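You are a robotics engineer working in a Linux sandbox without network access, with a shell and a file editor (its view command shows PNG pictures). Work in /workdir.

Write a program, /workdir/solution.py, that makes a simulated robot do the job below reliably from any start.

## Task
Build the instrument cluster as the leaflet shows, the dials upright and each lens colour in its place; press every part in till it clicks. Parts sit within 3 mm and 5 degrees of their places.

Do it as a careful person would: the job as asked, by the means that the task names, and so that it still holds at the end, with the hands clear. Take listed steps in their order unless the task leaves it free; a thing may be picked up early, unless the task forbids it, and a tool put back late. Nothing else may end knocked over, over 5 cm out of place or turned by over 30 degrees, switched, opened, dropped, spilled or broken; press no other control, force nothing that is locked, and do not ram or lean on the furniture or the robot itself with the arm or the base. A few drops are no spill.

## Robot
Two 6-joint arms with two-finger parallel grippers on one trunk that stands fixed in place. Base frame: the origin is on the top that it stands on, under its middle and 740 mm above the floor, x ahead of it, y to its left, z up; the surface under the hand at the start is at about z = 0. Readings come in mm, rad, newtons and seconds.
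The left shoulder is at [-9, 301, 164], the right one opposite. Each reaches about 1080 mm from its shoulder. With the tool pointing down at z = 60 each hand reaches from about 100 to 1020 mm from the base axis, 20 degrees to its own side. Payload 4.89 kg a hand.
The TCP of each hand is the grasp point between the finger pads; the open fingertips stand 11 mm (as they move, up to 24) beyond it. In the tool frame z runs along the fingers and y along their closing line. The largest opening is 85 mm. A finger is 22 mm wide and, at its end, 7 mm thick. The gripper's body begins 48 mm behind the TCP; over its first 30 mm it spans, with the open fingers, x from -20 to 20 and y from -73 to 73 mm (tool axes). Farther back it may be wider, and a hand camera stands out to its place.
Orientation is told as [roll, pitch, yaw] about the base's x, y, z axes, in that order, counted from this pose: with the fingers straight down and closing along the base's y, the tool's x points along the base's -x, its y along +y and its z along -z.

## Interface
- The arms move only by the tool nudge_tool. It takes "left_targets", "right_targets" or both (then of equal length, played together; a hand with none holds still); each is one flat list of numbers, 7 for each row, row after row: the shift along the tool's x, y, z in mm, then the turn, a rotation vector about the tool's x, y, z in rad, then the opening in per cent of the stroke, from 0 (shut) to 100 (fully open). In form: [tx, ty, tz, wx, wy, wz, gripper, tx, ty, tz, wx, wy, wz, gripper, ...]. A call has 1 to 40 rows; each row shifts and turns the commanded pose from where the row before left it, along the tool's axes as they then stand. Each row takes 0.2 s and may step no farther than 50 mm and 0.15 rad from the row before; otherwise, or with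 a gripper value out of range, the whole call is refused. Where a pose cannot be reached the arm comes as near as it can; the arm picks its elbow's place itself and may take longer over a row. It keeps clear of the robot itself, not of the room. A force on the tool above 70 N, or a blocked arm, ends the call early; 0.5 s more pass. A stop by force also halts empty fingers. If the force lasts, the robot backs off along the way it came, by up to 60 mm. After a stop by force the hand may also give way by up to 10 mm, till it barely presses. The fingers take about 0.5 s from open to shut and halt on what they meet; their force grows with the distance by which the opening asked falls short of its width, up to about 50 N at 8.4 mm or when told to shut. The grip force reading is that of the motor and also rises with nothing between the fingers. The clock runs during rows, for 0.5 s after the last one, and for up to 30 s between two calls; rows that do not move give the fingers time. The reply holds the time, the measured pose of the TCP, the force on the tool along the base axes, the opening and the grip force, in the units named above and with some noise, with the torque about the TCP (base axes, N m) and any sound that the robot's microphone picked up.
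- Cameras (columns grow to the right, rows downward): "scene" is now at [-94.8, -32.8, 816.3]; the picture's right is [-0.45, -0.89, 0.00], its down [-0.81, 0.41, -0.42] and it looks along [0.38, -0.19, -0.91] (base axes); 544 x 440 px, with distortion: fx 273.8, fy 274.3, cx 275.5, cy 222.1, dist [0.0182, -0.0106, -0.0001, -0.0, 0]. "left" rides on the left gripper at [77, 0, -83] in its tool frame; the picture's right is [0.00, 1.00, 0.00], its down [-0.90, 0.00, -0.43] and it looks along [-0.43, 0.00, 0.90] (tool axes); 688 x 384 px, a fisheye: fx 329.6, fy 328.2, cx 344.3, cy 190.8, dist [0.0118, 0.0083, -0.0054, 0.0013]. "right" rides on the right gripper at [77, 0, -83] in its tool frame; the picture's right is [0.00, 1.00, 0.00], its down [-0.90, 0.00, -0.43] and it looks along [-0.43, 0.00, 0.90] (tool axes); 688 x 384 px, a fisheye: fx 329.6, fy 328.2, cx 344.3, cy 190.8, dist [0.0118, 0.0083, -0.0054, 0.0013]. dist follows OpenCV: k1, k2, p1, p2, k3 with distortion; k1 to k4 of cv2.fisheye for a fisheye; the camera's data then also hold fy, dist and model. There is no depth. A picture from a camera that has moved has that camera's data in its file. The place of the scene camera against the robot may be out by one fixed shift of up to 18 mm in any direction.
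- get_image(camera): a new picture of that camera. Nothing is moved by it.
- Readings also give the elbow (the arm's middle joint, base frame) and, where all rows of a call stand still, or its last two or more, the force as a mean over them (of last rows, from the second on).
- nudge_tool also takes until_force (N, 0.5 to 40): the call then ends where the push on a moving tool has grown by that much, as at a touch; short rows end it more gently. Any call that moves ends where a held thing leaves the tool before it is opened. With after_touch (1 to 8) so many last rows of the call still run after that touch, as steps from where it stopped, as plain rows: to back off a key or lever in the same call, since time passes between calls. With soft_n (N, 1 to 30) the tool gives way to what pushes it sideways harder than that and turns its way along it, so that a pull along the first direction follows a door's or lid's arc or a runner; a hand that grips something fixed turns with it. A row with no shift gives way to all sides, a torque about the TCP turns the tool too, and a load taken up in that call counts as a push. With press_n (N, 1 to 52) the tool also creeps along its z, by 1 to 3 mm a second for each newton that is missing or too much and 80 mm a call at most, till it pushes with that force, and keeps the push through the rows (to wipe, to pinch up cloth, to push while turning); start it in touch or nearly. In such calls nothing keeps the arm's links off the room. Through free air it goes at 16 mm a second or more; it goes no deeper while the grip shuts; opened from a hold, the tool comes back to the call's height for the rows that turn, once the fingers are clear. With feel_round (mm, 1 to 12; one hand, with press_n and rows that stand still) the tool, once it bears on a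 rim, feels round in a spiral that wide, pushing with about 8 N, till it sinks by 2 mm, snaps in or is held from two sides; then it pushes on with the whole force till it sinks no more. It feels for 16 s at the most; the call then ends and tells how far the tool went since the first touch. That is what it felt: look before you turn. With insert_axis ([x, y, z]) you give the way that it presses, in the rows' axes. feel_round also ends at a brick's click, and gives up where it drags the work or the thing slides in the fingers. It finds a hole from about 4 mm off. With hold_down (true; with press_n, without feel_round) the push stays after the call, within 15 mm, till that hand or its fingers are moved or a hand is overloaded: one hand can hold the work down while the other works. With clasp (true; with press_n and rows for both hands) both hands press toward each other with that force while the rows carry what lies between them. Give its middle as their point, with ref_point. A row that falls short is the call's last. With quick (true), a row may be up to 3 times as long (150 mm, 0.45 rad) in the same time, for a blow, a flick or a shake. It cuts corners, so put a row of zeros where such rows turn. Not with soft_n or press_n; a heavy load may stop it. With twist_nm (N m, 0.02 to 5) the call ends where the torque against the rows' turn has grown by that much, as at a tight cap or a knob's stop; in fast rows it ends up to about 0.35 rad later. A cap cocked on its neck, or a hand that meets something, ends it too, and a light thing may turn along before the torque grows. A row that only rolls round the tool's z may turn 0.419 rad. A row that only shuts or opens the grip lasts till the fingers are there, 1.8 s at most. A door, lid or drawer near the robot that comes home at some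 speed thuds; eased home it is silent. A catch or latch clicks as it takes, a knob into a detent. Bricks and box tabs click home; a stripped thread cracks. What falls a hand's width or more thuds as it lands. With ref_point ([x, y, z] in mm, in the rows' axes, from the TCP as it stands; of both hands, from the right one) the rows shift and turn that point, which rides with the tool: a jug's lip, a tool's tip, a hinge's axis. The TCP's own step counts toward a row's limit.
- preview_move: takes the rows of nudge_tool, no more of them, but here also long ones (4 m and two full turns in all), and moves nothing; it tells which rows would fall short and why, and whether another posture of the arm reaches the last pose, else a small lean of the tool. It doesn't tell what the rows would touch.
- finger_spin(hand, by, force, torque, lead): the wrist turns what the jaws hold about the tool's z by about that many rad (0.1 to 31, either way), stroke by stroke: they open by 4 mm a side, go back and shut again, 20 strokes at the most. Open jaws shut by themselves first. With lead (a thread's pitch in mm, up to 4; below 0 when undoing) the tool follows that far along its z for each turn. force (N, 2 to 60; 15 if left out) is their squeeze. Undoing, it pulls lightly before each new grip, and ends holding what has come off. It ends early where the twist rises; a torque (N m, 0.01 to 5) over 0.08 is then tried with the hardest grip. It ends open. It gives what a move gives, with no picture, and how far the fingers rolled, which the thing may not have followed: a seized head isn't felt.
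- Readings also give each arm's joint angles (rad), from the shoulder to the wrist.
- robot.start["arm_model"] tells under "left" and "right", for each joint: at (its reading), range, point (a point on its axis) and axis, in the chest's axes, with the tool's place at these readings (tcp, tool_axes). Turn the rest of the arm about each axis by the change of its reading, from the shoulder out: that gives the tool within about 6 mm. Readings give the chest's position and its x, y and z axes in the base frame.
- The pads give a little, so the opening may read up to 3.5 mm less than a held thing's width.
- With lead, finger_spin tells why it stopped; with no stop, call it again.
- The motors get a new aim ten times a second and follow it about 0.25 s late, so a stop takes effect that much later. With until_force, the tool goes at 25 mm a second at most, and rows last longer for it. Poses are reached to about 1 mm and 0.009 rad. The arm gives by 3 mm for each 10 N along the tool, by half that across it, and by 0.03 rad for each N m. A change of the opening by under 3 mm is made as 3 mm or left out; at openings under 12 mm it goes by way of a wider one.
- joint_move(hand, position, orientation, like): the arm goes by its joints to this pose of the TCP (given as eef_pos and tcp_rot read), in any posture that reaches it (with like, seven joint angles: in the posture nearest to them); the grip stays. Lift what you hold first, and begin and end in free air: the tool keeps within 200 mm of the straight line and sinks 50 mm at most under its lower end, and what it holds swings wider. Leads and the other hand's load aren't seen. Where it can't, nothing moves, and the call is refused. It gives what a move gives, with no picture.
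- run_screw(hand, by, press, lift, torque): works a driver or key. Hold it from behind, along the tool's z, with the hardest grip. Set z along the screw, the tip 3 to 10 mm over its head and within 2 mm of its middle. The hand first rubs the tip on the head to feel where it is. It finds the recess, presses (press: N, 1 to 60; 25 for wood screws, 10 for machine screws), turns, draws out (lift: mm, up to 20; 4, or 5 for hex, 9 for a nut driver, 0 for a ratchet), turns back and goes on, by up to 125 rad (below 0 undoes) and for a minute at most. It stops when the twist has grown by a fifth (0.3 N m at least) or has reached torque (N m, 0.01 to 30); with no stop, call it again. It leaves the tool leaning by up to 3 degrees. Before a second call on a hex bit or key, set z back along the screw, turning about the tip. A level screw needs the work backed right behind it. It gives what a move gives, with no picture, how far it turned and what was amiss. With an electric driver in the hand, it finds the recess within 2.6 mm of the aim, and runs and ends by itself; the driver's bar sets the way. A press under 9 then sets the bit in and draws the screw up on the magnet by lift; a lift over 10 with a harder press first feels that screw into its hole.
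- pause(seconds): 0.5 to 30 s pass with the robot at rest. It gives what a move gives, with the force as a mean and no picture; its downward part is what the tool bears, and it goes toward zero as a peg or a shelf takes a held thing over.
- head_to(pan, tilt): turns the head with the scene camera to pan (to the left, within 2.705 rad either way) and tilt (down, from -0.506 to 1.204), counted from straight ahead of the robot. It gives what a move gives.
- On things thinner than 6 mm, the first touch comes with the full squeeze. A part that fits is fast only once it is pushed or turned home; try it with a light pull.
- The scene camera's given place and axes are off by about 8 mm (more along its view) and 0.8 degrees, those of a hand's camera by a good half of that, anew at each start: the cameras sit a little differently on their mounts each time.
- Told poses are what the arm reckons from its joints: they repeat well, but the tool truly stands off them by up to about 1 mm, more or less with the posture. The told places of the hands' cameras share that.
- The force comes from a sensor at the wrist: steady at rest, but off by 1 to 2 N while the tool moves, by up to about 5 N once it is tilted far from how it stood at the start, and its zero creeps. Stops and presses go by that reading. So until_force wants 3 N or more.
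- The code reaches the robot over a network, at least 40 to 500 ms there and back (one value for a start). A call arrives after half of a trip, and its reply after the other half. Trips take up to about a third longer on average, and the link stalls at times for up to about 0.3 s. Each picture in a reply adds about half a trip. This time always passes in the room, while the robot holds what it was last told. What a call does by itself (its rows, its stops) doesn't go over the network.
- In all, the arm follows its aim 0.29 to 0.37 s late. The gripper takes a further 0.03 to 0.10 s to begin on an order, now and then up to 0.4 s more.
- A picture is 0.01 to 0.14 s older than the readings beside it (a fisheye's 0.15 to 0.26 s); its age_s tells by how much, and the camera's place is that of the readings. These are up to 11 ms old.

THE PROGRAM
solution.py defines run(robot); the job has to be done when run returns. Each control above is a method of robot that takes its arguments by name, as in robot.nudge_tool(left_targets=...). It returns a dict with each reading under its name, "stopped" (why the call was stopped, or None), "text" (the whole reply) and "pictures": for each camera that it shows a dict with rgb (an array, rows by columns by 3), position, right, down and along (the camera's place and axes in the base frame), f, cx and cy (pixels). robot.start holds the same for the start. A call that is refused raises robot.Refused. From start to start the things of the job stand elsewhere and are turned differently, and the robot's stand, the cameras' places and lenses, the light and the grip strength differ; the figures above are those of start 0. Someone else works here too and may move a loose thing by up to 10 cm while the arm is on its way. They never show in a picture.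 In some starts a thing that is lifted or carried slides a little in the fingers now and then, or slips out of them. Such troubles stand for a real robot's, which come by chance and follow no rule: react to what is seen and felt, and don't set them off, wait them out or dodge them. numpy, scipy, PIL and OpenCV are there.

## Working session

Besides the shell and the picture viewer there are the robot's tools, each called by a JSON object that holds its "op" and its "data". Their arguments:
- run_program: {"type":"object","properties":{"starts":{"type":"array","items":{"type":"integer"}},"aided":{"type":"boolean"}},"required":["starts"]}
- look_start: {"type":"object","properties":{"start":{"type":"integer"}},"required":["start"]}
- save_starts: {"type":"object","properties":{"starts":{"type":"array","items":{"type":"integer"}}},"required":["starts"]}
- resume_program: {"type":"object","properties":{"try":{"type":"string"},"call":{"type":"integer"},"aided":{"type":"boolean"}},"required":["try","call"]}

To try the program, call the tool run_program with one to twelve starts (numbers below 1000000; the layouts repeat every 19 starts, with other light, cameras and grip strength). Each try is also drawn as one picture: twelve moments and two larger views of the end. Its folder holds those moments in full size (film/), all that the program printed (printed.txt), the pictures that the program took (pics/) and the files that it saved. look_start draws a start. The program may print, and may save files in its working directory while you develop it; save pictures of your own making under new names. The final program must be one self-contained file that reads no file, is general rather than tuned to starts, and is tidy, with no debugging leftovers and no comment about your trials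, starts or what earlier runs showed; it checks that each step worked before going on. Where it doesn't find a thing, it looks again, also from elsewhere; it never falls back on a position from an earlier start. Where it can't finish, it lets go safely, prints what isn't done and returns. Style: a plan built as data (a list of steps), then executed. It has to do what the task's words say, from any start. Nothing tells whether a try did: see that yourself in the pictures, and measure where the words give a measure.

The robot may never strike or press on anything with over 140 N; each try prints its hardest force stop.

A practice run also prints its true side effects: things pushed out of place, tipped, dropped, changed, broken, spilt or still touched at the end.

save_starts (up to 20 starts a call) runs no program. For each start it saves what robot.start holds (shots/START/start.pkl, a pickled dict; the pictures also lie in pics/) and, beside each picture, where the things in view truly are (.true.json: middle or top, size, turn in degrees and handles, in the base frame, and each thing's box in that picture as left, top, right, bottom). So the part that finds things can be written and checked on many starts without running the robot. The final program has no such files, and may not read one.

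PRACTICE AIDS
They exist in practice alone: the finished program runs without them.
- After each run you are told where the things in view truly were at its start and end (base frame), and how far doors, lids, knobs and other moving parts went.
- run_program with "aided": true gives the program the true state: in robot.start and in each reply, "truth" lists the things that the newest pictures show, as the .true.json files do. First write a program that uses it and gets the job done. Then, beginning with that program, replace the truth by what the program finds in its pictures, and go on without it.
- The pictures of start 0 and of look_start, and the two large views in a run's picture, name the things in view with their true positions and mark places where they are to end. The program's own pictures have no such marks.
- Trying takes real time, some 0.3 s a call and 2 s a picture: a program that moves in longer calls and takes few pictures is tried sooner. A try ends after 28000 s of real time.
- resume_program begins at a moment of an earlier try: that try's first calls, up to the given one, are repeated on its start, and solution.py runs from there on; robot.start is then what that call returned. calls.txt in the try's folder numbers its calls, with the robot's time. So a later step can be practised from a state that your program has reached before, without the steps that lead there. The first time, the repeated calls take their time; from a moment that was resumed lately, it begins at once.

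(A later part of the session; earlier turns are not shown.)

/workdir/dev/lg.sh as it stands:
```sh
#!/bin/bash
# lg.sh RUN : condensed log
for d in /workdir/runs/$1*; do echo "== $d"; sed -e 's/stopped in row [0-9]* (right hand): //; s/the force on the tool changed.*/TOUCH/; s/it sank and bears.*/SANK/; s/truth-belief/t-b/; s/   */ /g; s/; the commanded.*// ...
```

{"op": "run_program", "data": {"starts": [126,127,128,129,130,131,132,133,142,135], "aided": true}}

```text
start 126: the program ran to its end; ended at 1066 s after 584 calls; force stops 0; side effects: none; picture: runs/056_start126/film.png
truly, at the start (base frame, mm): warning bulb middle [419.0, -279.0, 6.0], turned 51.0 degrees; warning bulb middle [367.0, -298.0, 6.0], turned 165.0 degrees; warning bulb middle [310.0, -22.0, 6.0], turned -65.0 degrees; warning bulb middle [206.0, -249.0, 6.0], turned -153.0 degrees; warning bulb middle [429.0, -94.0, 6.0], turned 19.0 degrees; speedometer middle [106.0, 25.0, 13.0], turned 146.0 degrees; fuel gauge middle [67.0, -290.0, 13.0], turned -77.0 degrees; cluster cover middle [223.0, -415.0, 20.0], turned -92.0 degrees; large bezel middle [243.0, -47.0, 7.0], turned -73.0 degrees; small bezel middle [376.0, 108.0, 7.0], turned 109.0 degrees; orange lens middle [418.0, -51.0, 8.0], turned -120.0 degrees; green lens middle [365.0, -198.0, 8.0], turned -30.0 degrees; blue lens middle [341.0, -372.0, 8.0], turned -98.0 degrees; red lens middle [235.0, -303.0, 8.0], turned -91.0 degrees; orange lens middle [379.0, -415.0, 8.0], turned -42.0 degrees; leaflet middle [580.0, -223.0, 133.0], turned -89.0 degrees
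truly, at the end (base frame, mm): warning bulb middle [257.0, -141.0, 32.0], turned -32.0 degrees; warning bulb middle [257.0, -173.0, 32.0], turned -13.0 degrees; warning bulb middle [257.0, -269.0, 32.0], turned 59.0 degrees; warning bulb middle [257.0, -205.0, 32.0], turned 59.0 degrees; warning bulb middle [257.0, -237.0, 32.0], turned 59.0 degrees; speedometer middle [306.0, -170.0, 29.0], turned -90.0 degrees; fuel gauge middle [306.0, -247.0, 29.0], turned -88.0 degrees; cluster cover middle [289.0, -205.0, 42.0], turned -90.0 degrees; large bezel middle [304.0, -170.0, 50.0], turned -100.0 degrees; small bezel middle [304.0, -247.0, 50.0], turned 81.0 degrees; orange lens middle [257.0, -269.0, 51.0], turned -90.0 degrees; green lens middle [257.0, -173.0, 51.0], turned -14.0 degrees; blue lens middle [257.0, -205.0, 51.0], turned -23.0 degrees; red lens middle [257.0, -237.0, 51.0], turned -136.0 degrees; orange lens middle [257.0, -141.0, 51.0], turned 49.0 degrees; leaflet middle [580.0, -223.0, 133.0], turned -89.0 degrees
calls 584 clock 1065.7 cpu 83

start 127: the program ran to its end; ended at 979 s after 623 calls; force stops 0; side effects: none; picture: runs/056_start127/film.png
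truly, at the start (base frame, mm): warning bulb middle [158.0, -248.0, 6.0], turned 8.0 degrees; warning bulb middle [403.0, -330.0, 6.0], turned 174.0 degrees; warning bulb middle [460.0, -362.0, 6.0], turned 39.0 degrees; warning bulb middle [174.0, -388.0, 6.0], turned 174.0 degrees; warning bulb middle [252.0, -516.0, 6.0], turned 109.0 degrees; speedometer middle [338.0, -58.0, 13.0], turned -179.0 degrees; fuel gauge middle [227.0, -69.0, 13.0], turned 25.0 degrees; cluster cover middle [337.0, -470.0, 20.0], turned -87.0 degrees; large bezel middle [433.0, -127.0, 7.0], turned 111.0 degrees; small bezel middle [470.0, 23.0, 7.0], turned 119.0 degrees; orange lens middle [62.0, -251.0, 8.0], turned 86.0 degrees; green lens middle [103.0, -318.0, 8.0], turned 137.0 degrees; blue lens middle [452.0, -299.0, 8.0], turned 103.0 degrees; red lens middle [434.0, -245.0, 8.0], turned 75.0 degrees; orange lens middle [439.0, -413.0, 8.0], turned -31.0 degrees; clutch spring middle [285.0, -741.0, 12.0], turned -90.0 degrees
truly, at the end (base frame, mm): warning bulb middle [307.0, -287.0, 32.0], turned 61.0 degrees; warning bulb middle [307.0, -319.0, 32.0], turned 58.0 degrees; warning bulb middle [307.0, -223.0, 32.0], turned 64.0 degrees; warning bulb middle [134.0, -356.0, 6.0], turned -130.0 degrees; warning bulb middle [307.0, -255.0, 32.0], turned 61.0 degrees; speedometer middle [338.0, -58.0, 13.0], turned -179.0 degrees; fuel gauge middle [227.0, -69.0, 13.0], turned 25.0 degrees; cluster cover middle [337.0, -470.0, 20.0], turned -87.0 degrees; large bezel middle [433.0, -127.0, 7.0], turned 111.0 degrees; small bezel middle [470.0, 23.0, 7.0], turned 119.0 degrees; orange lens middle [62.0, -251.0, 8.0], turned 86.0 degrees; green lens middle [103.0, -318.0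, 8.0], turned 137.0 degrees; blue lens middle [452.0, -299.0, 8.0], turned 103.0 degrees; red lens middle [434.0, -245.0, 8.0], turned 75.0 degrees; orange lens middle [439.0, -413.0, 8.0], turned -31.0 degrees; friction plate middle [142.0, -635.0, 12.0], turned -90.0 degrees
The bulb for socket 5: the fingers closed to 0 mm instead of 12.
The bulb for socket 2: the hand cannot get at it.
The bulb for socket 1: the hand cannot get at it.
The bulb for socket 1: the fingers came down on something.
The bulb for socket 1: the hand cannot get at it.
The bulb for socket 1: the fingers came down on something.
The bulb for socket 1: the hand cannot get at it.
The bulb for socket 1: it is never where it was seen.
The bulb for socket 1: the hand cannot get at it.
The bulb for socket 1: it is not to be seen.
The bulb for socket 1: the fingers came down on something.
The bulb for socket 1: the hand cannot get at it.
Stopped: the bulb would not go into socket 1.
Not done: the bulb is not in socket 1.
Not done: the speedometer is not in the left well.
Not done: the fuel gauge is not in the right well.
Not done: the cover is not in the housing.
Not done: the large bezel is not in the left window.
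Not done: the small bezel is not in the right window.
Not done: the green lens is not in hole 2.
Not done: the red lens is not in hole 4.
Not done: the orange lens is not in hole 1.
Not done: the blue lens is not in hole 3.
Not done: the orange lens is not in hole 5.
calls 623 clock 978.6 cpu 170

start 128: the program ran to its end; ended at 1055 s after 560 calls; force stops 0; side effects: none; picture: runs/056_start128/film.png
truly, at the start (base frame, mm): warning bulb middle [338.0, -291.0, 6.0], turned 86.0 degrees; warning bulb middle [254.0, 85.0, 6.0], turned -130.0 degrees; warning bulb middle [415.0, -272.0, 6.0], turned -161.0 degrees; warning bulb middle [403.0, -329.0, 6.0], turned -47.0 degrees; speedometer middle [148.0, -5.0, 13.0], turned 151.0 degrees; fuel gauge middle [386.0, -92.0, 13.0], turned -26.0 degrees; cluster cover middle [232.0, -393.0, 20.0], turned -113.0 degrees; large bezel middle [89.0, -257.0, 7.0], turned -106.0 degrees; small bezel middle [50.0, 86.0, 7.0], turned 93.0 degrees; orange lens middle [349.0, -358.0, 8.0], turned -42.0 degrees; green lens middle [434.0, -232.0, 8.0], turned 106.0 degrees; blue lens middle [371.0, -201.0, 8.0], turned 137.0 degrees; red lens middle [408.0, -418.0, 8.0], turned -20.0 degrees; orange lens middle [438.0, -483.0, 8.0], turned 120.0 degrees; leaflet middle [568.0, -220.0, 133.0], turned -91.0 degrees; leaflet middle [562.0, -807.0, 133.0], turned -90.0 degrees
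truly, at the end (base frame, mm): warning bulb middle [257.0, -141.0, 32.0], turned -29.0 degrees; warning bulb middle [257.0, -269.0, 32.0], turned 58.0 degrees; warning bulb middle [257.0, -237.0, 32.0], turned -165.0 degrees; warning bulb middle [257.0, -205.0, 32.0], turned 60.0 degrees; speedometer middle [306.0, -170.0, 29.0], turned -88.0 degrees; fuel gauge middle [306.0, -247.0, 29.0], turned -90.0 degrees; cluster cover middle [289.0, -205.0, 42.0], turned -90.0 degrees; large bezel middle [304.0, -170.0, 50.0], turned 76.0 degrees; small bezel middle [304.0, -247.0, 50.0], turned -54.0 degrees; orange lens middle [257.0, -269.0, 51.0], turned 33.0 degrees; green lens middle [257.0, -173.0, 51.0], turned 121.0 degrees; blue lens middle [257.0, -205.0, 51.0], turned -162.0 degrees; red lens middle [257.0, -237.0, 51.0], turned 10.0 degrees; orange lens middle [257.0, -141.0, 51.0], turned -74.0 degrees; leaflet middle [568.0, -220.0, 133.0], turned -91.0 degrees; friction plate middle [225.0, -585.0, 12.0], turned -90.0 degrees
The bulb for socket 5: the fingers closed to 0 mm instead of 12.
calls 560 clock 1055.3 cpu 79

start 129: the program ran to its end; ended at 949 s after 510 calls; force stops 0; side effects: none; picture: runs/056_start129/film.png
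truly, at the start (base frame, mm): warning bulb middle [276.0, 25.0, 6.0], turned 151.0 degrees; warning bulb middle [246.0, -165.0, 6.0], turned -135.0 degrees; warning bulb middle [271.0, -323.0, 6.0], turned 146.0 degrees; warning bulb middle [94.0, -166.0, 6.0], turned 93.0 degrees; warning bulb middle [386.0, -379.0, 6.0], turned 78.0 degrees; speedometer middle [268.0, -48.0, 13.0], turned -168.0 degrees; fuel gauge middle [71.0, -97.0, 13.0], turned -84.0 degrees; cluster cover middle [254.0, -467.0, 20.0], turned -6.0 degrees; large bezel middle [386.0, -102.0, 7.0], turned -1.0 degrees; small bezel middle [399.0, -9.0, 7.0], turned 150.0 degrees; orange lens middle [169.0, -122.0, 8.0], turned 50.0 degrees; green lens middle [140.0, -295.0, 8.0], turned -8.0 degrees; blue lens middle [180.0, -232.0, 8.0], turned 67.0 degrees; red lens middle [453.0, -384.0, 8.0], turned -158.0 degrees; orange lens middle [436.0, -163.0, 8.0], turned 127.0 degrees; friction plate middle [408.0, -635.0, 12.0], turned -90.0 degrees
truly, at the end (base frame, mm): warning bulb middle [307.0, -287.0, 32.0], turned 59.0 degrees; warning bulb middle [307.0, -255.0, 32.0], turned 61.0 degrees; warning bulb middle [307.0, -191.0, 32.0], turned -77.0 degrees; warning bulb middle [307.0, -319.0, 32.0], turned 58.0 degrees; warning bulb middle [307.0, -223.0, 32.0], turned 59.0 degrees; speedometer middle [356.0, -220.0, 29.0], turned -89.0 degrees; fuel gauge middle [356.0, -297.0, 29.0], turned -89.0 degrees; cluster cover middle [339.0, -255.0, 42.0], turned -90.0 degrees; large bezel middle [354.0, -220.0, 50.0], turned -15.0 degrees; small bezel middle [354.0, -297.0, 50.0], turned 124.0 degrees; orange lens middle [307.0, -319.0, 51.0], turned -55.0 degrees; green lens middle [307.0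, -223.0, 51.0], turned 143.0 degrees; blue lens middle [307.0, -255.0, 51.0], turned 98.0 degrees; red lens middle [307.0, -287.0, 51.0], turned -144.0 degrees; orange lens middle [307.0, -191.0, 51.0], turned 54.0 degrees; leaflet middle [618.0, -289.0, 133.0], turned -92.0 degrees
calls 510 clock 948.9 cpu 73

start 130: the program ran to its end; ended at 1305 s after 835 calls; force stops 1, the hardest at 70 N; side effects: none; picture: runs/056_start130/film.png
truly, at the start (base frame, mm): warning bulb middle [413.0, -350.0, 6.0], turned -143.0 degrees; warning bulb middle [458.0, -346.0, 6.0], turned 162.0 degrees; warning bulb middle [517.0, -506.0, 6.0], turned 152.0 degrees; warning bulb middle [80.0, -115.0, 6.0], turned 49.0 degrees; warning bulb middle [271.0, -127.0, 6.0], turned 96.0 degrees; speedometer middle [198.0, -108.0, 13.0], turned 121.0 degrees; fuel gauge middle [321.0, -76.0, 13.0], turned 1.0 degrees; cluster cover middle [267.0, -466.0, 20.0], turned -93.0 degrees; large bezel middle [457.0, -182.0, 7.0], turned -170.0 degrees; small bezel middle [285.0, 13.0, 7.0], turned -24.0 degrees; orange lens middle [442.0, -399.0, 8.0], turned -74.0 degrees; green lens middle [260.0, -310.0, 8.0], turned -52.0 degrees; blue lens middle [473.0, -247.0, 8.0], turned 35.0 degrees; red lens middle [403.0, -468.0, 8.0], turned -59.0 degrees; orange lens middle [133.0, -290.0, 8.0], turned -104.0 degrees; leaflet middle [623.0, -254.0, 133.0], turned -91.0 degrees
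truly, at the end (base frame, mm): warning bulb middle [307.0, -319.0, 32.0], turned 57.0 degrees; warning bulb middle [307.0, -287.0, 32.0], turned 59.0 degrees; warning bulb middle [307.0, -223.0, 32.0], turned 60.0 degrees; warning bulb middle [60.0, -23.0, 6.0], turned 8.0 degrees; warning bulb middle [307.0, -255.0, 32.0], turned 61.0 degrees; speedometer middle [198.0, -108.0, 13.0], turned 121.0 degrees; fuel gauge middle [321.0, -76.0, 13.0], turned 1.0 degrees; cluster cover middle [267.0, -466.0, 20.0], turned -93.0 degrees; large bezel middle [457.0, -182.0, 7.0], turned -170.0 degrees; small bezel middle [285.0, 13.0, 7.0], turned -24.0 degrees; orange lens middle [442.0, -399.0, 8.0], turned -74.0 degrees; green lens middle [260.0, -310.0, 8.0], turned -52.0 degrees; blue lens middle [473.0, -247.0, 8.0], turned 35.0 degrees; red lens middle [403.0, -468.0, 8.0], turned -59.0 degrees; orange lens middle [133.0, -290.0, 8.0], turned -104.0 degrees; clamp nut middle [233.0, 140.0, 6.0], turned -90.0 degrees
The bulb for socket 1: the fingers closed to 0 mm instead of 12.
The bulb for socket 1: the fingers closed to 0 mm instead of 10.
The bulb for socket 1: stopped in row 2 (right hand): the force on the tool passed its limit at 70 N (the readings are from after the stop); the commanded pose is now the measured one.
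The bulb for socket 1: it is never where it was seen.
The bulb for socket 1: the hand cannot get at it.
The bulb for socket 1: it is never where it was seen.
The bulb for socket 1: it is never where it was seen.
The bulb for socket 1: it is never where it was seen.
The bulb for socket 1: it is never where it was seen.
The bulb for socket 1: it is not to be seen.
The bulb for socket 1: the hand cannot get at it.
The bulb for socket 1: it is not to be found.
Stopped: the bulb would not go into socket 1.
Not done: the bulb is not in socket 1.
Not done: the speedometer is not in the left well.
Not done: the fuel gauge is not in the right well.
Not done: the cover is not in the housing.
Not done: the large bezel is not in the left window.
Not done: the small bezel is not in the right window.
Not done: the green lens is not in hole 2.
Not done: the red lens is not in hole 4.
Not done: the orange lens is not in hole 1.
Not done: the blue lens is not in hole 3.
Not done: the orange lens is not in hole 5.
calls 835 clock 1305.1 cpu 237

start 131: the program ran to its end; ended at 904 s after 483 calls; force stops 0; side effects: none; picture: runs/056_start131/film.png
truly, at the start (base frame, mm): warning bulb middle [276.0, -70.0, 6.0], turned -12.0 degrees; warning bulb middle [139.0, -161.0, 6.0], turned -117.0 degrees; warning bulb middle [307.0, 27.0, 6.0], turned -145.0 degrees; warning bulb middle [493.0, -475.0, 6.0], turned -42.0 degrees; warning bulb middle [122.0, -205.0, 6.0], turned -71.0 degrees; speedometer middle [433.0, 83.0, 13.0], turned 41.0 degrees; fuel gauge middle [226.0, 6.0, 13.0], turned 168.0 degrees; cluster cover middle [280.0, -425.0, 20.0], turned -90.0 degrees; large bezel middle [250.0, 99.0, 7.0], turned 179.0 degrees; small bezel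 middle [48.0, -104.0, 7.0], turned 166.0 degrees; orange lens middle [475.0, -351.0, 8.0], turned -34.0 degrees; green lens middle [427.0, -237.0, 8.0], turned -107.0 degrees; blue lens middle [372.0, -362.0, 8.0], turned -11.0 degrees; red lens middle [77.0, -288.0, 8.0], turned -164.0 degrees; orange lens middle [463.0, -173.0, 8.0], turned 47.0 degrees; friction plate middle [408.0, -585.0, 12.0], turned -90.0 degrees
truly, at the end (base frame, mm): warning bulb middle [307.0, -237.0, 32.0], turned 58.0 degrees; warning bulb middle [307.0, -173.0, 32.0], turned 59.0 degrees; warning bulb middle [307.0, -269.0, 32.0], turned 60.0 degrees; warning bulb middle [307.0, -205.0, 32.0], turned 58.0 degrees; warning bulb middle [307.0, -141.0, 32.0], turned -29.0 degrees; speedometer middle [356.0, -170.0, 29.0], turned -90.0 degrees; fuel gauge middle [356.0, -247.0, 29.0], turned -89.0 degrees; cluster cover middle [339.0, -205.0, 42.0], turned -90.0 degrees; large bezel middle [354.0, -170.0, 50.0], turned 135.0 degrees; small bezel middle [354.0, -247.0, 50.0], turned 93.0 degrees; orange lens middle [307.0, -141.0, 51.0], turned -79.0 degrees; green lens middle [307.0, -173.0, 51.0], turned -92.0 degrees; blue lens middle [307.0, -205.0, 51.0], turned 64.0 degrees; red lens middle [307.0, -237.0, 51.0], turned -29.0 degrees; orange lens middle [307.0, -269.0, 51.0], turned 92.0 degrees; leaflet middle [616.0, -207.0, 133.0], turned -92.0 degrees
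calls 483 clock 904.4 cpu 70

start 132: the program ran to its end; ended at 826 s after 512 calls; force stops 0; side effects: none; picture: runs/056_start132/film.png
truly, at the start (base frame, mm): warning bulb middle [392.0, -17.0, 6.0], turned 147.0 degrees; warning bulb middle [373.0, -407.0, 6.0], turned -28.0 degrees; warning bulb middle [412.0, -284.0, 6.0], turned 7.0 degrees; warning bulb middle [168.0, -22.0, 6.0], turned 71.0 degrees; warning bulb middle [416.0, -375.0, 6.0], turned 143.0 degrees; speedometer middle [279.0, -55.0, 13.0], turned -135.0 degrees; fuel gauge middle [152.0, -171.0, 13.0], turned 14.0 degrees; cluster cover middle [248.0, -465.0, 20.0], turned -85.0 degrees; large bezel middle [165.0, -316.0, 7.0], turned 94.0 degrees; small bezel middle [431.0, -106.0, 7.0], turned -17.0 degrees; orange lens middle [454.0, -489.0, 8.0], turned -156.0 degrees; green lens middle [434.0, -220.0, 8.0], turned 157.0 degrees; blue lens middle [112.0, -250.0, 8.0], turned 88.0 degrees; red lens middle [484.0, -381.0, 8.0], turned -130.0 degrees; orange lens middle [463.0, -286.0, 8.0], turned -5.0 degrees; footrest nut middle [313.0, 85.0, 7.0], turned -90.0 degrees
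truly, at the end (base frame, mm): warning bulb middle [307.0, -255.0, 32.0], turned 59.0 degrees; warning bulb middle [307.0, -319.0, 32.0], turned 57.0 degrees; warning bulb middle [307.0, -223.0, 32.0], turned 59.0 degrees; warning bulb middle [307.0, -287.0, 32.0], turned 60.0 degrees; warning bulb middle [307.0, -191.0, 32.0], turned 59.0 degrees; speedometer middle [356.0, -220.0, 29.0], turned -91.0 degrees; fuel gauge middle [356.0, -297.0, 29.0], turned -89.0 degrees; cluster cover middle [339.0, -255.0, 42.0], turned -90.0 degrees; large bezel middle [354.0, -220.0, 50.0], turned -23.0 degrees; small bezel middle [354.0, -297.0, 50.0], turned -46.0 degrees; orange lens middle [307.0, -191.0, 51.0], turned -66.0 degrees; green lens middle [307.0, -223.0, 51.0], turned 157.0 degrees; blue lens middle [307.0, -255.0, 51.0], turned -106.0 degrees; red lens middle [307.0, -287.0, 51.0], turned -115.0 degrees; orange lens middle [308.0, -319.0, 51.0], turned -65.0 degrees; leaflet middle [626.0, -323.0, 133.0], turned -91.0 degrees
The small bezel for the right window: the fingers closed to 0 mm instead of 48.
calls 512 clock 826.4 cpu 72

start 133: the program ran to its end; ended at 1495 s after 853 calls; force stops 0; side effects: none; picture: runs/056_start133/film.png
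truly, at the start (base frame, mm): warning bulb middle [368.0, 99.0, 6.0], turned -45.0 degrees; warning bulb middle [354.0, -319.0, 6.0], turned 156.0 degrees; warning bulb middle [412.0, -371.0, 6.0], turned 52.0 degrees; warning bulb middle [448.0, -488.0, 6.0], turned -88.0 degrees; warning bulb middle [399.0, -438.0, 6.0], turned 173.0 degrees; speedometer middle [99.0, -220.0, 13.0], turned 104.0 degrees; fuel gauge middle [254.0, -45.0, 13.0], turned -24.0 degrees; cluster cover middle [224.0, -412.0, 20.0], turned -90.0 degrees; large bezel middle [138.0, -1.0, 7.0], turned -162.0 degrees; small bezel middle [372.0, -30.0, 7.0], turned -131.0 degrees; orange lens middle [189.0, -70.0, 8.0], turned 28.0 degrees; green lens middle [381.0, -257.0, 8.0], turned -155.0 degrees; blue lens middle [369.0, -201.0, 8.0], turned 49.0 degrees; red lens middle [350.0, -465.0, 8.0], turned 76.0 degrees; orange lens middle [59.0, -290.0, 8.0], turned -147.0 degrees; leaflet middle [572.0, -141.0, 133.0], turned -87.0 degrees
truly, at the end (base frame, mm): warning bulb middle [257.0, -237.0, 32.0], turned 59.0 degrees; warning bulb middle [257.0, -269.0, 32.0], turned 57.0 degrees; warning bulb middle [257.0, -173.0, 32.0], turned -14.0 degrees; warning bulb middle [257.0, -205.0, 32.0], turned 59.0 degrees; warning bulb middle [257.0, -141.0, 32.0], turned -75.0 degrees; speedometer middle [306.0, -170.0, 29.0], turned -90.0 degrees; fuel gauge middle [306.0, -247.0, 29.0], turned -90.0 degrees; cluster cover middle [289.0, -205.0, 42.0], turned -90.0 degrees; large bezel middle [304.0, -170.0, 50.0], turned 65.0 degrees; small bezel middle [304.0, -247.0, 50.0], turned -144.0 degrees; orange lens middle [257.0, -141.0, 51.0], turned 42.0 degrees; green lens middle [257.0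, -173.0, 51.0], turned -142.0 degrees; blue lens middle [257.0, -205.0, 51.0], turned 110.0 degrees; red lens middle [257.0, -237.0, 51.0], turned 122.0 degrees; orange lens middle [257.0, -269.0, 51.0], turned -91.0 degrees; leaflet middle [572.0, -141.0, 133.0], turned -87.0 degrees
The orange lens for hole 5: stopped in row 29 (right hand): the held thing left the tool; the commanded pose is now the measured one.
calls 853 clock 1495.2 cpu 139

start 142: the program ran to its end; ended at 853 s after 530 calls; force stops 1, the hardest at 70 N; side effects: none; picture: runs/056_start142/film.png
truly, at the start (base frame, mm): warning bulb middle [185.0, -194.0, 6.0], turned 46.0 degrees; warning bulb middle [400.0, 0.0, 6.0], turned 134.0 degrees; warning bulb middle [188.0, -339.0, 6.0], turned 37.0 degrees; warning bulb middle [76.0, -274.0, 6.0], turned 81.0 degrees; warning bulb middle [149.0, 13.0, 6.0], turned 3.0 degrees; speedometer middle [266.0, -82.0, 13.0], turned 173.0 degrees; fuel gauge middle [229.0, 63.0, 13.0], turned -147.0 degrees; cluster cover middle [231.0, -456.0, 20.0], turned 18.0 degrees; large bezel middle [466.0, -149.0, 7.0], turned 25.0 degrees; small bezel middle [163.0, -130.0, 7.0], turned -9.0 degrees; orange lens middle [480.0, -387.0, 8.0], turned 8.0 degrees; green lens middle [263.0, -348.0, 8.0], turned -143.0 degrees; blue lens middle [433.0, -216.0, 8.0], turned -178.0 degrees; red lens middle [442.0, -261.0, 8.0], turned -61.0 degrees; orange lens middle [379.0, -96.0, 8.0], turned 19.0 degrees; leaflet middle [625.0, -283.0, 133.0], turned -92.0 degrees
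truly, at the end (base frame, mm): warning bulb middle [307.0, -223.0, 32.0], turned 58.0 degrees; warning bulb middle [307.0, -287.0, 32.0], turned 60.0 degrees; warning bulb middle [307.0, -319.0, 32.0], turned 58.0 degrees; warning bulb middle [307.0, -191.0, 32.0], turned -73.0 degrees; warning bulb middle [307.0, -255.0, 32.0], turned 59.0 degrees; speedometer middle [356.0, -220.0, 29.0], turned -89.0 degrees; fuel gauge middle [356.0, -297.0, 29.0], turned -89.0 degrees; cluster cover middle [339.0, -255.0, 42.0], turned -90.0 degrees; large bezel middle [354.0, -220.0, 50.0], turned 25.0 degrees; small bezel middle [354.0, -297.0, 50.0], turned -53.0 degrees; orange lens middle [307.0, -191.0, 51.0], turned 84.0 degrees; green lens middle [307.0, -223.0, 51.0], turned -158.0 degrees; blue lens middle [307.0, -255.0, 51.0], turned -133.0 degrees; red lens middle [307.0, -287.0, 51.0], turned -61.0 degrees; orange lens middle [307.0, -319.0, 51.0], turned -70.0 degrees; leaflet middle [625.0, -283.0, 133.0], turned -92.0 degrees
calls 530 clock 853.4 cpu 68

start 135: the program ran to its end; ended at 861 s after 488 calls; force stops 0; side effects: none; picture: runs/056_start135/film.png
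truly, at the start (base frame, mm): warning bulb middle [472.0, -354.0, 6.0], turned 105.0 degrees; warning bulb middle [422.0, -107.0, 6.0], turned 116.0 degrees; warning bulb middle [420.0, -185.0, 6.0], turned -116.0 degrees; warning bulb middle [398.0, -23.0, 6.0], turned 162.0 degrees; warning bulb middle [279.0, -321.0, 6.0], turned 104.0 degrees; speedometer middle [197.0, -91.0, 13.0], turned -88.0 degrees; fuel gauge middle [492.0, 24.0, 13.0], turned -100.0 degrees; cluster cover middle [252.0, -460.0, 20.0], turned 123.0 degrees; large bezel middle [250.0, 8.0, 7.0], turned -43.0 degrees; small bezel middle [324.0, -96.0, 7.0], turned -130.0 degrees; orange lens middle [423.0, -241.0, 8.0], turned -146.0 degrees; green lens middle [477.0, -296.0, 8.0], turned 73.0 degrees; blue lens middle [157.0, -214.0, 8.0], turned 38.0 degrees; red lens middle [508.0, -504.0, 8.0], turned 154.0 degrees; orange lens middle [435.0, -403.0, 8.0], turned -113.0 degrees; footrest nut middle [313.0, 85.0, 7.0], turned -90.0 degrees
truly, at the end (base frame, mm): warning bulb middle [307.0, -255.0, 32.0], turned 60.0 degrees; warning bulb middle [307.0, -319.0, 32.0], turned 60.0 degrees; warning bulb middle [307.0, -223.0, 32.0], turned 60.0 degrees; warning bulb middle [307.0, -287.0, 32.0], turned 59.0 degrees; warning bulb middle [307.0, -191.0, 32.0], turned -27.0 degrees; speedometer middle [356.0, -220.0, 29.0], turned -91.0 degrees; fuel gauge middle [356.0, -297.0, 29.0], turned -89.0 degrees; cluster cover middle [339.0, -255.0, 42.0], turned -90.0 degrees; large bezel middle [354.0, -220.0, 50.0], turned -71.0 degrees; small bezel middle [354.0, -297.0, 50.0], turned -157.0 degrees; orange lens middle [307.0, -319.0, 51.0], turned 154.0 degrees; green lens middle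 [307.0, -223.0, 51.0], turned 88.0 degrees; blue lens middle [307.0, -255.0, 51.0], turned 68.0 degrees; red lens middle [307.0, -287.0, 51.0], turned -175.0 degrees; orange lens middle [307.0, -191.0, 51.0], turned -157.0 degrees; leaflet middle [616.0, -243.0, 133.0], turned -88.0 degrees
calls 488 clock 860.7 cpu 73
```

```bash
cd /workdir; dev/lg.sh 056_start127 | grep -v "^ *[0-9]* [0-9]* {'\(press\|until\)" | grep -v "preview" | cut -c1-170 | head -120
```

```text
== /workdir/runs/056_start127
 1 4 SURVEY
 74 94 STEP bulb socket 5
 78 128 take at [ 174 -388 1] az-5 lean0.80 w12 fit0 edge0 room5.0 free14 score 0.69
 82 136 down miss [ 0. -0.2 0.1] bulb free14
 85 140 SAY The bulb for socket 5: the fingers closed to 0 mm instead of 12.
 91 147 take at [ 404 -330 1] az-4 lean0.00 w10 fit0 edge1 room5.0 free40 score 0.82
 94 153 down miss [0.1 0.3 0.3] bulb free40
 96 154 gripped 8.8
 100 165 lowered at [380 20 1] az-60 lean0.00 w10 fit0 edge0 room5.0 free40 miss [0.2 0.4 0.3]
 100 165 release miss [0.2 0.3 0.2] F [ 0. -0. 1.]
 108 180 take at [380 20 1] az-239 lean1.05 w12 fit1 edge0 room5.0 free40 score 0.95
 111 186 down miss [-0.3 -0.3 0.8] bulb free40
 113 188 gripped 12.0
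 120 207 lowered at [ 305 -324 33] az-120 lean1.05 w12 fit1 edge0 room3.8 free40 miss [-0.1 0.3 6.2]
 122 216 release miss [-0.2 -0.1 0. ] F [0. 1. 3.]
 125 218 STEP bulb socket 4
 129 228 take at [ 160 -248 1] az-261 lean0.30 w24 fit0 edge0 room5.0 free40 score 0.84
 132 234 down miss [ 0.5 -0.1 0.1] bulb free40
 134 236 gripped 23.9
 137 243 lowered at [160 -20 1] az-209 lean0.30 w24 fit0 edge0 room5.0 free13 miss [ 0.1 0.1 -0.2]
 137 243 release miss [ 0.4 0.2 -0.2] F [0. 0. 1.]
 144 253 take at [161 -19 1] az59 lean1.05 w12 fit1 edge0 room5.0 free40 score 0.82
 147 259 down miss [0.3 0.1 0.4] bulb free40
 149 260 gripped 12.0
 154 275 lowered at [ 305 -292 33] az-119 lean1.05 w12 fit1 edge0 room4.0 free40 miss [0.4 1.2 1.6]
 156 282 release miss [0.2 0.7 0.6] F [ 0. -2. -1.]
 159 285 STEP bulb socket 3
 163 295 take at [ 252 -517 1] az17 lean0.30 w24 fit0 edge0 room5.0 free40 score 0.85
 166 301 down miss [0.6 0.6 0.1] bulb free40
 168 303 gripped 23.9
 174 318 lowered at [140 -60 1] az-29 lean0.30 w24 fit0 edge0 room5.0 free40 miss [ 0. 0.1 -0.2]
 174 318 release miss [-0. 0.1 -0.2] F [-1. -0. 1.]
 181 328 take at [140 -59 1] az60 lean1.05 w12 fit1 edge0 room5.0 free40 score 0.84
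 184 334 down miss [-0.1 -0.5 0.1] bulb free40
 186 336 gripped 12.0
 191 349 lowered at [ 305 -260 33] az-120 lean1.05 w12 fit1 edge0 room4.0 free40 miss [-0.3 0.7 6. ]
 193 358 release miss [0. 0.7 0.6] F [-0. -0. 2.]
 196 360 STEP bulb socket 2
 205 360 SAY The bulb for socket 2: the hand cannot get at it.
 211 372 take at [ 462 -361 1] az-49 lean0.00 w24 fit0 edge0 room5.0 free40 score 0.79
 214 378 down miss [-0. 0.2 -0.6] bulb free40
 216 379 gripped 23.9
 225 396 lowered at [380 20 1] az29 lean0.00 w24 fit0 edge0 room5.0 free40 miss [1. 1. 0.]
 225 396 release miss [1.2 1.1 0. ] F [-0. -0. 1.]
 232 405 take at [381 21 1] az-241 lean1.05 w12 fit1 edge0 room5.0 free40 score 0.98
 236 412 down miss [-0.3 0.4 -0.1] bulb free40
 238 414 gripped 12.0
 243 431 lowered at [ 305 -228 33] az-119 lean1.05 w12 fit1 edge0 room3.8 free40 miss [0.1 0.6 0.9]
 246 453 release miss [ 0.4 0.8 -4.1] F [ 0. -5. 9.]
 249 456 STEP bulb socket 1
 249 456 SAY The bulb for socket 1: the hand cannot get at it.
 270 486 SURVEY
 311 552 take at [ 135 -355 1] az46 lean0.80 w24 fit0 edge0 room5.0 free7 score 0.69
 315 560 SAY The bulb for socket 1: the fingers came down on something.
 330 562 SAY The bulb for socket 1: the hand cannot get at it.
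 348 593 SURVEY
 392 658 take at [ 135 -356 1] az47 lean0.80 w24 fit0 edge1 room5.0 free7 score 0.73
 395 665 SAY The bulb for socket 1: the fingers came down on something.
 410 667 SAY The bulb for socket 1: the hand cannot get at it.
 452 745 SAY The bulb for socket 1: it is never where it was seen.
 454 748 SURVEY
 497 786 SAY The bulb for socket 1: the hand cannot get at it.
 508 828 SAY The bulb for socket 1: it is not to be seen.
 510 831 LOCATE bulb cpu 144
 510 831 SEARCH bulb
 594 950 LOCATED bulb [ 135. -355.8 7.7] axis [-0.66 0.71 0.24] tilt 0 score 2.2 TRUE {'centre': [134.0, -356.0, 6.0], 'yaw': -130.0, 'tilt': 90, 'foot_top_z': [-1.0, 13.
 594 950 RETRIEVED bulb False
 601 958 take at [ 135 -356 1] az49 lean0.80 w24 fit0 edge0 room5.0 free6 score 0.76
 610 971 SAY The bulb for socket 1: the fingers came down on something.
 619 973 SAY The bulb for socket 1: the hand cannot get at it.
 621 976 SAY Stopped: the bulb would not go into socket 1.
 623 979 SAY Not done: the bulb is not in socket 1.
 623 979 SAY Not done: the speedometer is not in the left well.
 623 979 SAY Not done: the fuel gauge is not in the right well.
 623 979 SAY Not done: the cover is not in the housing.
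 623 979 SAY Not done: the large bezel is not in the left window.
 623 979 SAY Not done: the small bezel is not in the right window.
 623 979 SAY Not done: the green lens is not in hole 2.
 623 979 SAY Not done: the red lens is not in hole 4.
 623 979 SAY Not done: the orange lens is not in hole 1.
 623 979 SAY Not done: the blue lens is not in hole 3.
 623 979 SAY Not done: the orange lens is not in hole 5.
 623 979 SAY calls 623 clock 978.6 cpu 170
```

```bash
cd /workdir; dev/lg.sh 056_start130 | awk '/STEP bulb socket 1/{p=1} p' | grep -v "preview" | cut -c1-170 | head -80; sed -n 62,112p src/g_plan.py
```

```text
 225 392 STEP bulb socket 1
 229 400 take at [ 81 -114 1] az46 lean1.05 w12 fit1 edge0 room5.0 free37 score 0.87
 232 408 down miss [-0.1 0.1 -0.4] bulb free37
 235 412 SAY The bulb for socket 1: the fingers closed to 0 mm instead of 12.
 251 443 take at [ 64 -62 1] az-212 lean-0.45 w10 fit0 edge1 room5.0 free40 score 0.84
 254 448 down miss [0.3 0.2 0.8] bulb free40
 257 452 SAY The bulb for socket 1: the fingers closed to 0 mm instead of 10.
 271 470 take at [ 66 -46 1] az-36 lean0.60 w10 fit0 edge1 room5.0 free32 score 0.75
 274 476 down miss [ 1. -0. 0.] bulb free32
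 275 477 {} [ 78.9 -56. 29.3] F [ 0. -0. 0.] w 0.0 [] the force on the tool passed its limit at 70 N (the readings are from after the stop)
 275 477 SAY The bulb for socket 1: the force on the tool passed its limit at 70 N (the readings are from after the stop)
 318 552 SAY The bulb for socket 1: it is never where it was seen.
 336 574 SURVEY
 373 609 SAY The bulb for socket 1: the hand cannot get at it.
 415 689 SAY The bulb for socket 1: it is never where it was seen.
 433 712 SURVEY
 494 803 SAY The bulb for socket 1: it is never where it was seen.
 537 870 SAY The bulb for socket 1: it is never where it was seen.
 539 873 SURVEY
 617 984 SAY The bulb for socket 1: it is never where it was seen.
 635 1007 SAY The bulb for socket 1: it is not to be seen.
 637 1009 LOCATE bulb cpu 190
 637 1009 SEARCH bulb
 725 1140 LOCATED bulb [ 61.8 -28. 16.5] axis [-0.01 0.27 0.96] tilt -74 score 0.4 TRUE {'centre': [60.0, -23.0, 6.0], 'yaw': 8.0, 'tilt': 90, 'foot_top_z': [-2.0, 15.0]}
 725 1140 SAY The bulb for socket 1: the hand cannot get at it.
 727 1142 LOCATE bulb cpu 212
 743 1170 SEARCH bulb
 831 1300 SAY The bulb for socket 1: it is not to be found.
 833 1303 SAY Stopped: the bulb would not go into socket 1.
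 835 1305 SAY Not done: the bulb is not in socket 1.
 835 1305 SAY Not done: the speedometer is not in the left well.
 835 1305 SAY Not done: the fuel gauge is not in the right well.
 835 1305 SAY Not done: the cover is not in the housing.
 835 1305 SAY Not done: the large bezel is not in the left window.
 835 1305 SAY Not done: the small bezel is not in the right window.
 835 1305 SAY Not done: the green lens is not in hole 2.
 835 1305 SAY Not done: the red lens is not in hole 4.
 835 1305 SAY Not done: the orange lens is not in hole 1.
 835 1305 SAY Not done: the blue lens is not in hole 3.
 835 1305 SAY Not done: the orange lens is not in hole 5.
 835 1305 SAY calls 835 clock 1305.1 cpu 237

def righted(kind, tilt, grip):
    """The least tilt to which a held stray can be turned and still be set down, and the grip as it is then."""
    inside = inverse(turned_over(kind, tilt)) @ grip.hold
    for left in np.linspace(0, tilt, 61):
        hold = turned_over(kind, left) @ inside
        hand = placed(hold, gripper_shape(grip.width + LETTING_GO[-1]))
        if -hold[2, 2] > 0.45 and (hand[:, 2] - margined(hand[:, 3])).min() > -1:
            break
    return left, Grip(hold, grip.width, 0.0, False)


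class Planner:
    """Chooses grips, resting places and ways. It keeps in mind the stances that failed and the places used."""

    def __init__(self, linkage, bench):
        self.linkage, self.bench, self.tried, self.rested = linkage, bench, [], []

    def stance(self, part, grip, gapes=TAKING, give=0.0):
        """Rate a grip on a part, with the best of the openings; None if the arm cannot stand so.

        To push, the arm must be free to aim lower than it stands, by as much as it gives."""
        gapes, but = (gapes, None) if grip.drag is None else ((0,), part)
        tool, shape = part.frame @ grip.hold, gripper_shape(grip.width + gapes[-1])
        freedom = min(self.linkage.room(shifted(tool, -give * UP), shape), AMPLE_FREEDOM)
        if freedom <= 0 or self.bench.room(self.linkage.links(tool)[1]) < 3:
            return None
        way_up, higher = UP, self.linkage.room(shifted(tool, 45 * UP), shape)
        if not give and higher < min(freedom - 1, SURE_FREEDOM):
            aslant = tool[:3, 2] / tool[2, 2]
            way_up, higher = max((way_up, higher), (aslant, self.linkage.room(shifted(tool, 45 * aslant), shape)),
                                 key=lambda pair: pair[1])
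        freedom = min(freedom, higher)
        if freedom <= 0:
            return None
        room, gape = max((min(self.bench.room(placed(tool, gripper_shape(grip.width + gape)), but),
                              gape / 2 or AMPLE_ROOM, AMPLE_ROOM), gape) for gape in gapes)
        failures = sum(other.grip.width == grip.width and np.linalg.norm(other.tool[:3, 3] - tool[:3, 3]) < 10
                       and np.linalg.norm(turn_between(other.tool, tool)) < 0.3 for other in self.tried)
        score = (room + freedom / 10 - 3 * abs(grip.lean) - 2 * grip.edge - 4 * failures
                 - 0.1 * abs(self.linkage.posture(tool)[5]))
        return Stance(part, grip, tool, way_up, grip.width + gape, room, freedom, score)

    def ranked(self, pairs, gapes=TAKING, give=0.0):
        """The possible stances for pairs of part and grip; best first."""
        stances = (self.stance(part, grip, gapes, give) for part, grip in pairs)
        return sorted((stance for stance in stances if stance and stance.room > -0.5), key=lambda stance: -stance.score)

    def picks(self, part, fits):
        """Stances with the grips that fit for putting a part in, or with those that do not."""
        return self.ranked((part, grip) for grip in part.kind.grips if grip.fits == fits)
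```

```bash
cd /workdir; cat dev/z0.py; cd dev; python3 z0.py 056; cat sheet.py; cd ..; sed -n 112,130p src/g_plan.py
```

```text
import pickle,numpy as np,glob,re,sys
for d in sorted(sum([glob.glob('../runs/%s*'%p) for p in sys.argv[1:]],[])):
    L=open(d+'/log.txt').read().split('\n')
    if not any('closed to 0' in l for l in L): continue
    R=pickle.load(open(d+'/rec.pkl','rb'))
    for i,l in enumerate(L):
        if 'closed to 0' not in l: continue
        t=[x for x in L[:i] if ' take at' in x][-1]; n0=int(t.split()[0]); n1=int(l.split()[0]); at=np.array(re.search(r'\[(.*?)\]',t)[1].split(),float)
        name=re.search(r'The (.*) for',l)[1]
        def tr(r):
            t=r['truth']; t=t['things'] if isinstance(t,dict) else t
            return [x for x in t or [] if name in x['name']]
        before={tuple(x['centre']):x for r in R if r['n']<=n0 for x in tr(r)}
        b=min(before.values(),key=lambda x:np.hypot(*(np.array(x['centre'])-at)[:2]))
        after=[(r['n'],x) for r in R if r['n']>n1 for x in tr(r) if np.hypot(*(np.array(x['centre'])-at)[:2])<125 and (tuple(x['centre']) not in before or x['centre']==b['centre'])][:1]
        print(d[8:],name,t.split('] ')[1][:45],'|',b['centre'],b['yaw'],'->',[(n-n1,x['centre'],x['yaw']) for n,x in after])
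056_start127 bulb az-5 lean0.80 w12 fit0 edge0 room5.0 free14 s | [174.0, -388.0, 6.0] 174.0 -> [(6, [134.0, -356.0, 6.0], -130.0)]
056_start128 bulb az19 lean0.00 w12 fit0 edge0 room5.0 free40 s | [415.0, -272.0, 6.0] -161.0 -> [(6, [367.0, -244.0, 6.0], 25.0)]
056_start130 bulb az46 lean1.05 w12 fit1 edge0 room5.0 free37 s | [80.0, -115.0, 6.0] 49.0 -> [(6, [63.0, -62.0, 6.0], -123.0)]
056_start130 bulb az-212 lean-0.45 w10 fit0 edge1 room5.0 free4 | [63.0, -62.0, 6.0] -123.0 -> [(6, [66.0, -47.0, 6.0], 53.0)]
056_start132 small bezel az30 lean0.00 w48 fit1 edge0 room5.0 free40 s | [431.0, -106.0, 7.0] -17.0 -> [(6, [506.0, -70.0, 7.0], -17.0)]
import sys,glob,cv2,numpy as np
run=sorted(glob.glob('/workdir/runs/'+sys.argv[1]+'*'))[-1]
f=[x for x in sorted(glob.glob(run+'/pics/*.png')) if '/000_' not in x]
sel=eval('f'+sys.argv[2]) if sys.argv[2][0]=='[' else [f[int(i)] for i in sys.argv[2].split(',')]
crop=len(sys.argv)>3
ims=[]
for x in sel:
    im=cv2.imread(x)
    im=cv2.resize(im,(688,384)) if 'scene' in x else im[::-1,::-1]
    if crop: im=cv2.resize(im[20:250,200:490],None,fx=1.4,fy=1.4,interpolation=cv2.INTER_CUBIC)
    im=np.ascontiguousarray(im); cv2.putText(im,x.split('/')[-1][:-4]+' #%d'%f.index(x),(3,im.shape[0]-6),0,0.5,(0,255,255),1); ims.append(im)
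n=4 if crop else 2
while len(ims)%n: ims.append(ims[0]*0)
cv2.imwrite('/workdir/pics/a.png',np.vstack([np.hstack(ims[i:i+n]) for i in range(0,len(ims),n)])); print(len(f))
        return self.ranked((part, grip) for grip in part.kind.grips if grip.fits == fits)

    def presses(self, part, leans=LEANS[:5], give=GIVE):
        """Stances with the fingertips on top of a part."""
        point, height, opening = part.kind.top
        top = inverse(part.frame) @ pose(carry(part.frame, point) + height * UP)
        return self.ranked([(part, replace(grip, hold=top @ grip.hold, drag=np.zeros(3)))
                            for grip in grips((0, 0), opening, 0, ANY_YAW, leans, rise=0.01)], give=give)

    def drags(self, part):
        """Stances to draw a hemmed-in part to where the fingers have room; a bulb slides only endwise."""
        stances, outline = self.presses(part, LEANS, 0.0), part.kind.shape[:, :2]
        core = carry(part.frame, np.insert(outline - 2.5 * unit(outline), 2, 3.0, 1))
        least = np.clip(self.bench.distance(core, part).min() - 1, 0, 3)
        for length, yaw in itertools.product((12, 20, 40, 70), ENDWISE if part.kind is BULB else ANY_YAW[::2]):
            drag = length * heading(part.yaw + yaw)
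            if self.bench.distance(np.linspace(core, core + drag, length // 2).reshape(-1, 3), part).min() <= least:
                continue
            frame, part.frame = part.frame, shifted(part.frame, drag)
```

```bash
cd /workdir; sed -n 1,215p src/d_parts.py
```

```text
# ---------------------------------------------------------------------------------------------
# The parts: how they look, what room they take and how they can be held. A part's frame has its
# origin under its middle. Its x points to the glass of a lying bulb, to twelve o'clock on a dial,
# and to the far side of housing and cover; u, v and w are a point's place in that frame.
# ---------------------------------------------------------------------------------------------

def ramp(value, none, full):
    return np.clip((value - none) / (full - none), 0.0, 1.0)


def shade(name, channels):
    """How well each pixel fits a named shade: from 0 to 1, or on an open scale for the comparatives."""
    light, cool, green = np.moveaxis(channels, -1, 0)
    shades = {
        "bench": lambda: ramp(np.hypot(cool, 1.5 * green), 0.24, 0.14),
        "wood": lambda: shade("bench", channels) * ramp(light, 0.0, 0.2),
        "grey": lambda: ramp(cool, 0.08, 0.18) * ramp(cool, 0.85, 0.7) * ramp(np.abs(green), 0.2, 0.13),
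        "white": lambda: shade("grey", channels) * ramp(light, 0.0, 0.25),
        "dark": lambda: ramp(cool, 0.08, 0.18) * ramp(np.abs(green), 0.2, 0.13) * ramp(light, 0.35, 0.1),
        "steel blue": lambda: ramp(cool, 0.55, 0.7),
        "orange": lambda: ramp(cool, -0.25, -0.45) * ramp(green, -0.25, -0.12) * ramp(light, -0.6, -0.35),
        "red": lambda: ramp(green, -0.18, -0.32) * ramp(cool, 0.1, -0.1),
        "green": lambda: ramp(green, 0.3, 0.45),
        "blue": lambda: ramp(cool, 0.9, 1.15),
        "cooler": lambda: cool,
        "warmer": lambda: -np.exp(cool),
        "greener": lambda: green,
        "redder": lambda: -np.exp(green + cool / 2),
        "lighter": lambda: 0.3 * light,
        "darker": lambda: -0.3 * np.exp(light),
        "paler": lambda: cool + 0.3 * light,
    }
    return 1 - shade(name[4:], channels) if name.startswith("not ") else shades[name]()


@dataclass
class Rim:
    """An edge that shows in pictures: inside it, the shade named as contrast is stronger."""
    places: np.ndarray
    normals: np.ndarray
    profile: list
    contrast: str

    @property
    def tangents(self):
        return self.normals @ [[0, 1, 0], [-1, 0, 0]]

    def outline(self, eye):
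        """The points of the profile, (outward, height), that stand out farthest for an eye in the part's frame."""
        out, height = np.array(self.profile, float).T
        ahead = ((self.places - eye[:2]) * self.normals).sum(1)[:, None] + out
        best = np.argmax(np.arctan2(ahead, eye[2] - height), 1)
        return np.column_stack([self.places + self.normals * out[best, None], height[best]])


def circle(count):
    angles = np.arange(count) * 2 * np.pi / count
    return np.column_stack([np.cos(angles), np.sin(angles)])


def rectangle(half_length, half_width):
    return np.array([(1.0, -1), (1, 1), (-1, 1), (-1, -1)]) * [half_length, half_width]


def round_rim(middle, profile, contrast, count=36, hole=False):
    """A rim round a point; its profile is given as (radius, height)."""
    sign = -1 if hole else 1
    return Rim(np.tile(middle, (count, 1)), sign * circle(count), [(sign * r, z) for r, z in profile], contrast)


def straight_rim(corners, profile, contrast, spacing=6.0):
    """A rim along corners that run anticlockwise."""
    places, normals = [], []
    for a, b in zip(np.array(corners[:-1], float), np.array(corners[1:], float)):
        length = np.linalg.norm(b - a)
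        count, margin = max(3, int(length / spacing)), min(3.0, 0.25 * length) / length
        places.append(a + np.linspace(margin, 1 - margin, count)[:, None] * (b - a))
        normals.append(np.tile([b[1] - a[1], a[0] - b[0]], (count, 1)) / length)
    return Rim(np.vstack(places), np.vstack(normals), profile, contrast)


def box(u, v, near, far, half):
    """Signed distance from a rectangle that is symmetric in v."""
    along, across = np.maximum(near - u, u - far), np.abs(v) - half
    return np.where((along > 0) & (across > 0), np.hypot(along, across), np.maximum(along, across))


def band(distance, low, high):
    return (distance >= low) & (distance <= high)


def ring(low, high):
    return lambda u, v: band(np.hypot(u, v), low, high)


def prisms(w, *layers):
    """Distance from upright bodies, each given as (distance from its outline, height)."""
    return np.min([np.hypot(np.maximum(outline, 0), np.maximum(w - top, 0)) for outline, top in layers], 0)


@dataclass(eq=False)
class Grip:
    """The tool's pose in the part's frame. A grip that does not fit serves only to move the part.

    With drag, the fingertips stand on top of the part, to push it home or to draw it along by that much."""
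    hold: np.ndarray
    width: float
    lean: float
    fits: bool
    edge: bool = False
    drag: np.ndarray = None


def grips(middle, width, tip, yaws, leans, fits=False, edge=False, rise=5.0):
    """Grips about a point of the part, with the pads' lowest corners at the height tip.

    Leaning pads end higher than that at the point itself, by rise at the most. With edge, the
    point lies near a side of the pads, which leaves more room on that side."""
    found = []
    for yaw, lean in itertools.product(yaws, leans):
        axes, low_side = attitude(yaw, lean), -1 if lean < 0 else 1
        most = rise / np.tan(abs(lean) + 1e-9)
        aheads = [3.5 - 3 * abs(lean), PAD_WIDTH - 3.5] if edge else [min(PAD_WIDTH / 2 * np.cos(lean), most)]
        for ahead in (ahead for ahead in aheads if ahead <= most):
            corner = np.r_[middle, tip] + low_side * ahead * heading(yaw)
            hold = pose(corner - axes @ [-low_side * PAD_WIDTH / 2, 0, fingertip(width)], axes)
            found.append(Grip(hold, width, lean, fits, edge))
    return found


@dataclass(eq=False)
class Kind:
    """What all parts of one kind have in common.

    Patches (shade, region) find a part in a picture flattened at level; rims then place it exactly.
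    Top tells where the fingertips can stand on it: over which point, how far over it and how far apart.
    The rest serves for a part that has fallen. Stood upright, a round one has a profile of (radius, height,
    how clearly that edge shows within the outline) and waists (middle, width) at which it can be gripped;
    lightness tells how much that counts beside colour in its edges."""
    name: str
    height: float
    outline: np.ndarray
    solid: callable
    patches: list
    rims: list
    level: float
    cell: float = 1.5
    turns: int = 1
    strictness: float = 1.0
    needle: float = None
    grips: list = field(default_factory=list)
    top: tuple = None
    blocks: list = None
    profile: list = None
    waists: list = None
    lightness: float = 1.0
    colour: str = "not bench"
    mouth: float = None
    upright: np.ndarray = field(default_factory=lambda: np.eye(4))

    def radius(self):
        return np.linalg.norm(self.outline, axis=1).max()

    def skin(self):
        """Points on a round part."""
        rings = [np.insert(radius * circle(24), 2, height, 1) for radius, height, _ in self.profile]
        return carry(inverse(self.upright), np.vstack(rings))

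    def shape(self):
        """Small balls round the part's sides and under it."""
        corners = np.vstack([self.outline, self.outline[:1]])
        return np.vstack([balls([*a * scale, w], [*b * scale, w], 0.5, 12) for a, b in zip(corners, corners[1:])
                          for scale, w in ((1, 0), (1, self.height), (0.6, 0))])


ANY_YAW = np.radians(np.arange(-180, 180, 15))
ENDWISE, CROSSWISE = np.array([0, np.pi]), np.array([-np.pi / 2, np.pi / 2])
LEANS = (0, 0.15, -0.15, 0.3, -0.3, 0.45, -0.45, 0.6, -0.6, 0.8)
FINE_LEANS = LEANS + (0.07, -0.07, 0.23, -0.23, 0.38, -0.38)
SOCKETS = [(-31.0, 32.0 * k) for k in (2, 1, 0, -1, -2)]
LEFT_WELL, RIGHT_WELL = (16.0, 35.0), (16.0, -42.0)
WEB = (16.0, -6.35)
CASE = [(54, -57), (54, 57), (30.5, 79.8), (-39, 83.8), (-52, 74), (-52, -74), (-39, -83.8), (30.5, -79.8), (54, -57)]
TAPER = 0.0575


def case(u, v):
    """Signed distance from the outline that housing and cover share."""
    return np.max([((u - a[0]) * (b[1] - a[1]) - (v - a[1]) * (b[0] - a[0])) / np.hypot(b[0] - a[0], b[1] - a[1])
                   for a, b in zip(CASE, CASE[1:])], 0)


def to_sockets(u, v):
    """Distance from the nearest socket's middle."""
    return np.min([np.hypot(u - a, v - b) for a, b in SOCKETS], 0)


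def to_windows(u, v):
    """Signed distance from the cover's two windows."""
    return np.minimum(np.hypot(u - LEFT_WELL[0], v - LEFT_WELL[1]) - 26,
                      np.hypot(u - RIGHT_WELL[0], v - RIGHT_WELL[1]) - 21)


def lens_kind(colour, contrast):
    """A lens is a coloured dome on a hollow stem."""
    return Kind(
        colour + " lens", 16, 11 * circle(12),
        solid=lambda u, v, w: prisms(w, (np.hypot(u, v) - 11, 16)),
        patches=[(colour, ring(0, 9)), ("not " + colour, ring(17, 20)), ("not " + colour, ring(14, 17))],
        rims=[round_rim((0, 0), [(11, 5.5), (11, 12), (9.5, 15)], contrast)],
        level=12, top=((0, 0, 0), 16, 0), colour=colour, mouth=6.6,
        profile=[(0, 5.5, 0), (6.6, 5.5, 0.2), (6.6, 0, 1), (8.2, 0, 0.2), (8.2, 5.5, 0.1), (11, 5.5, 0.2),
```

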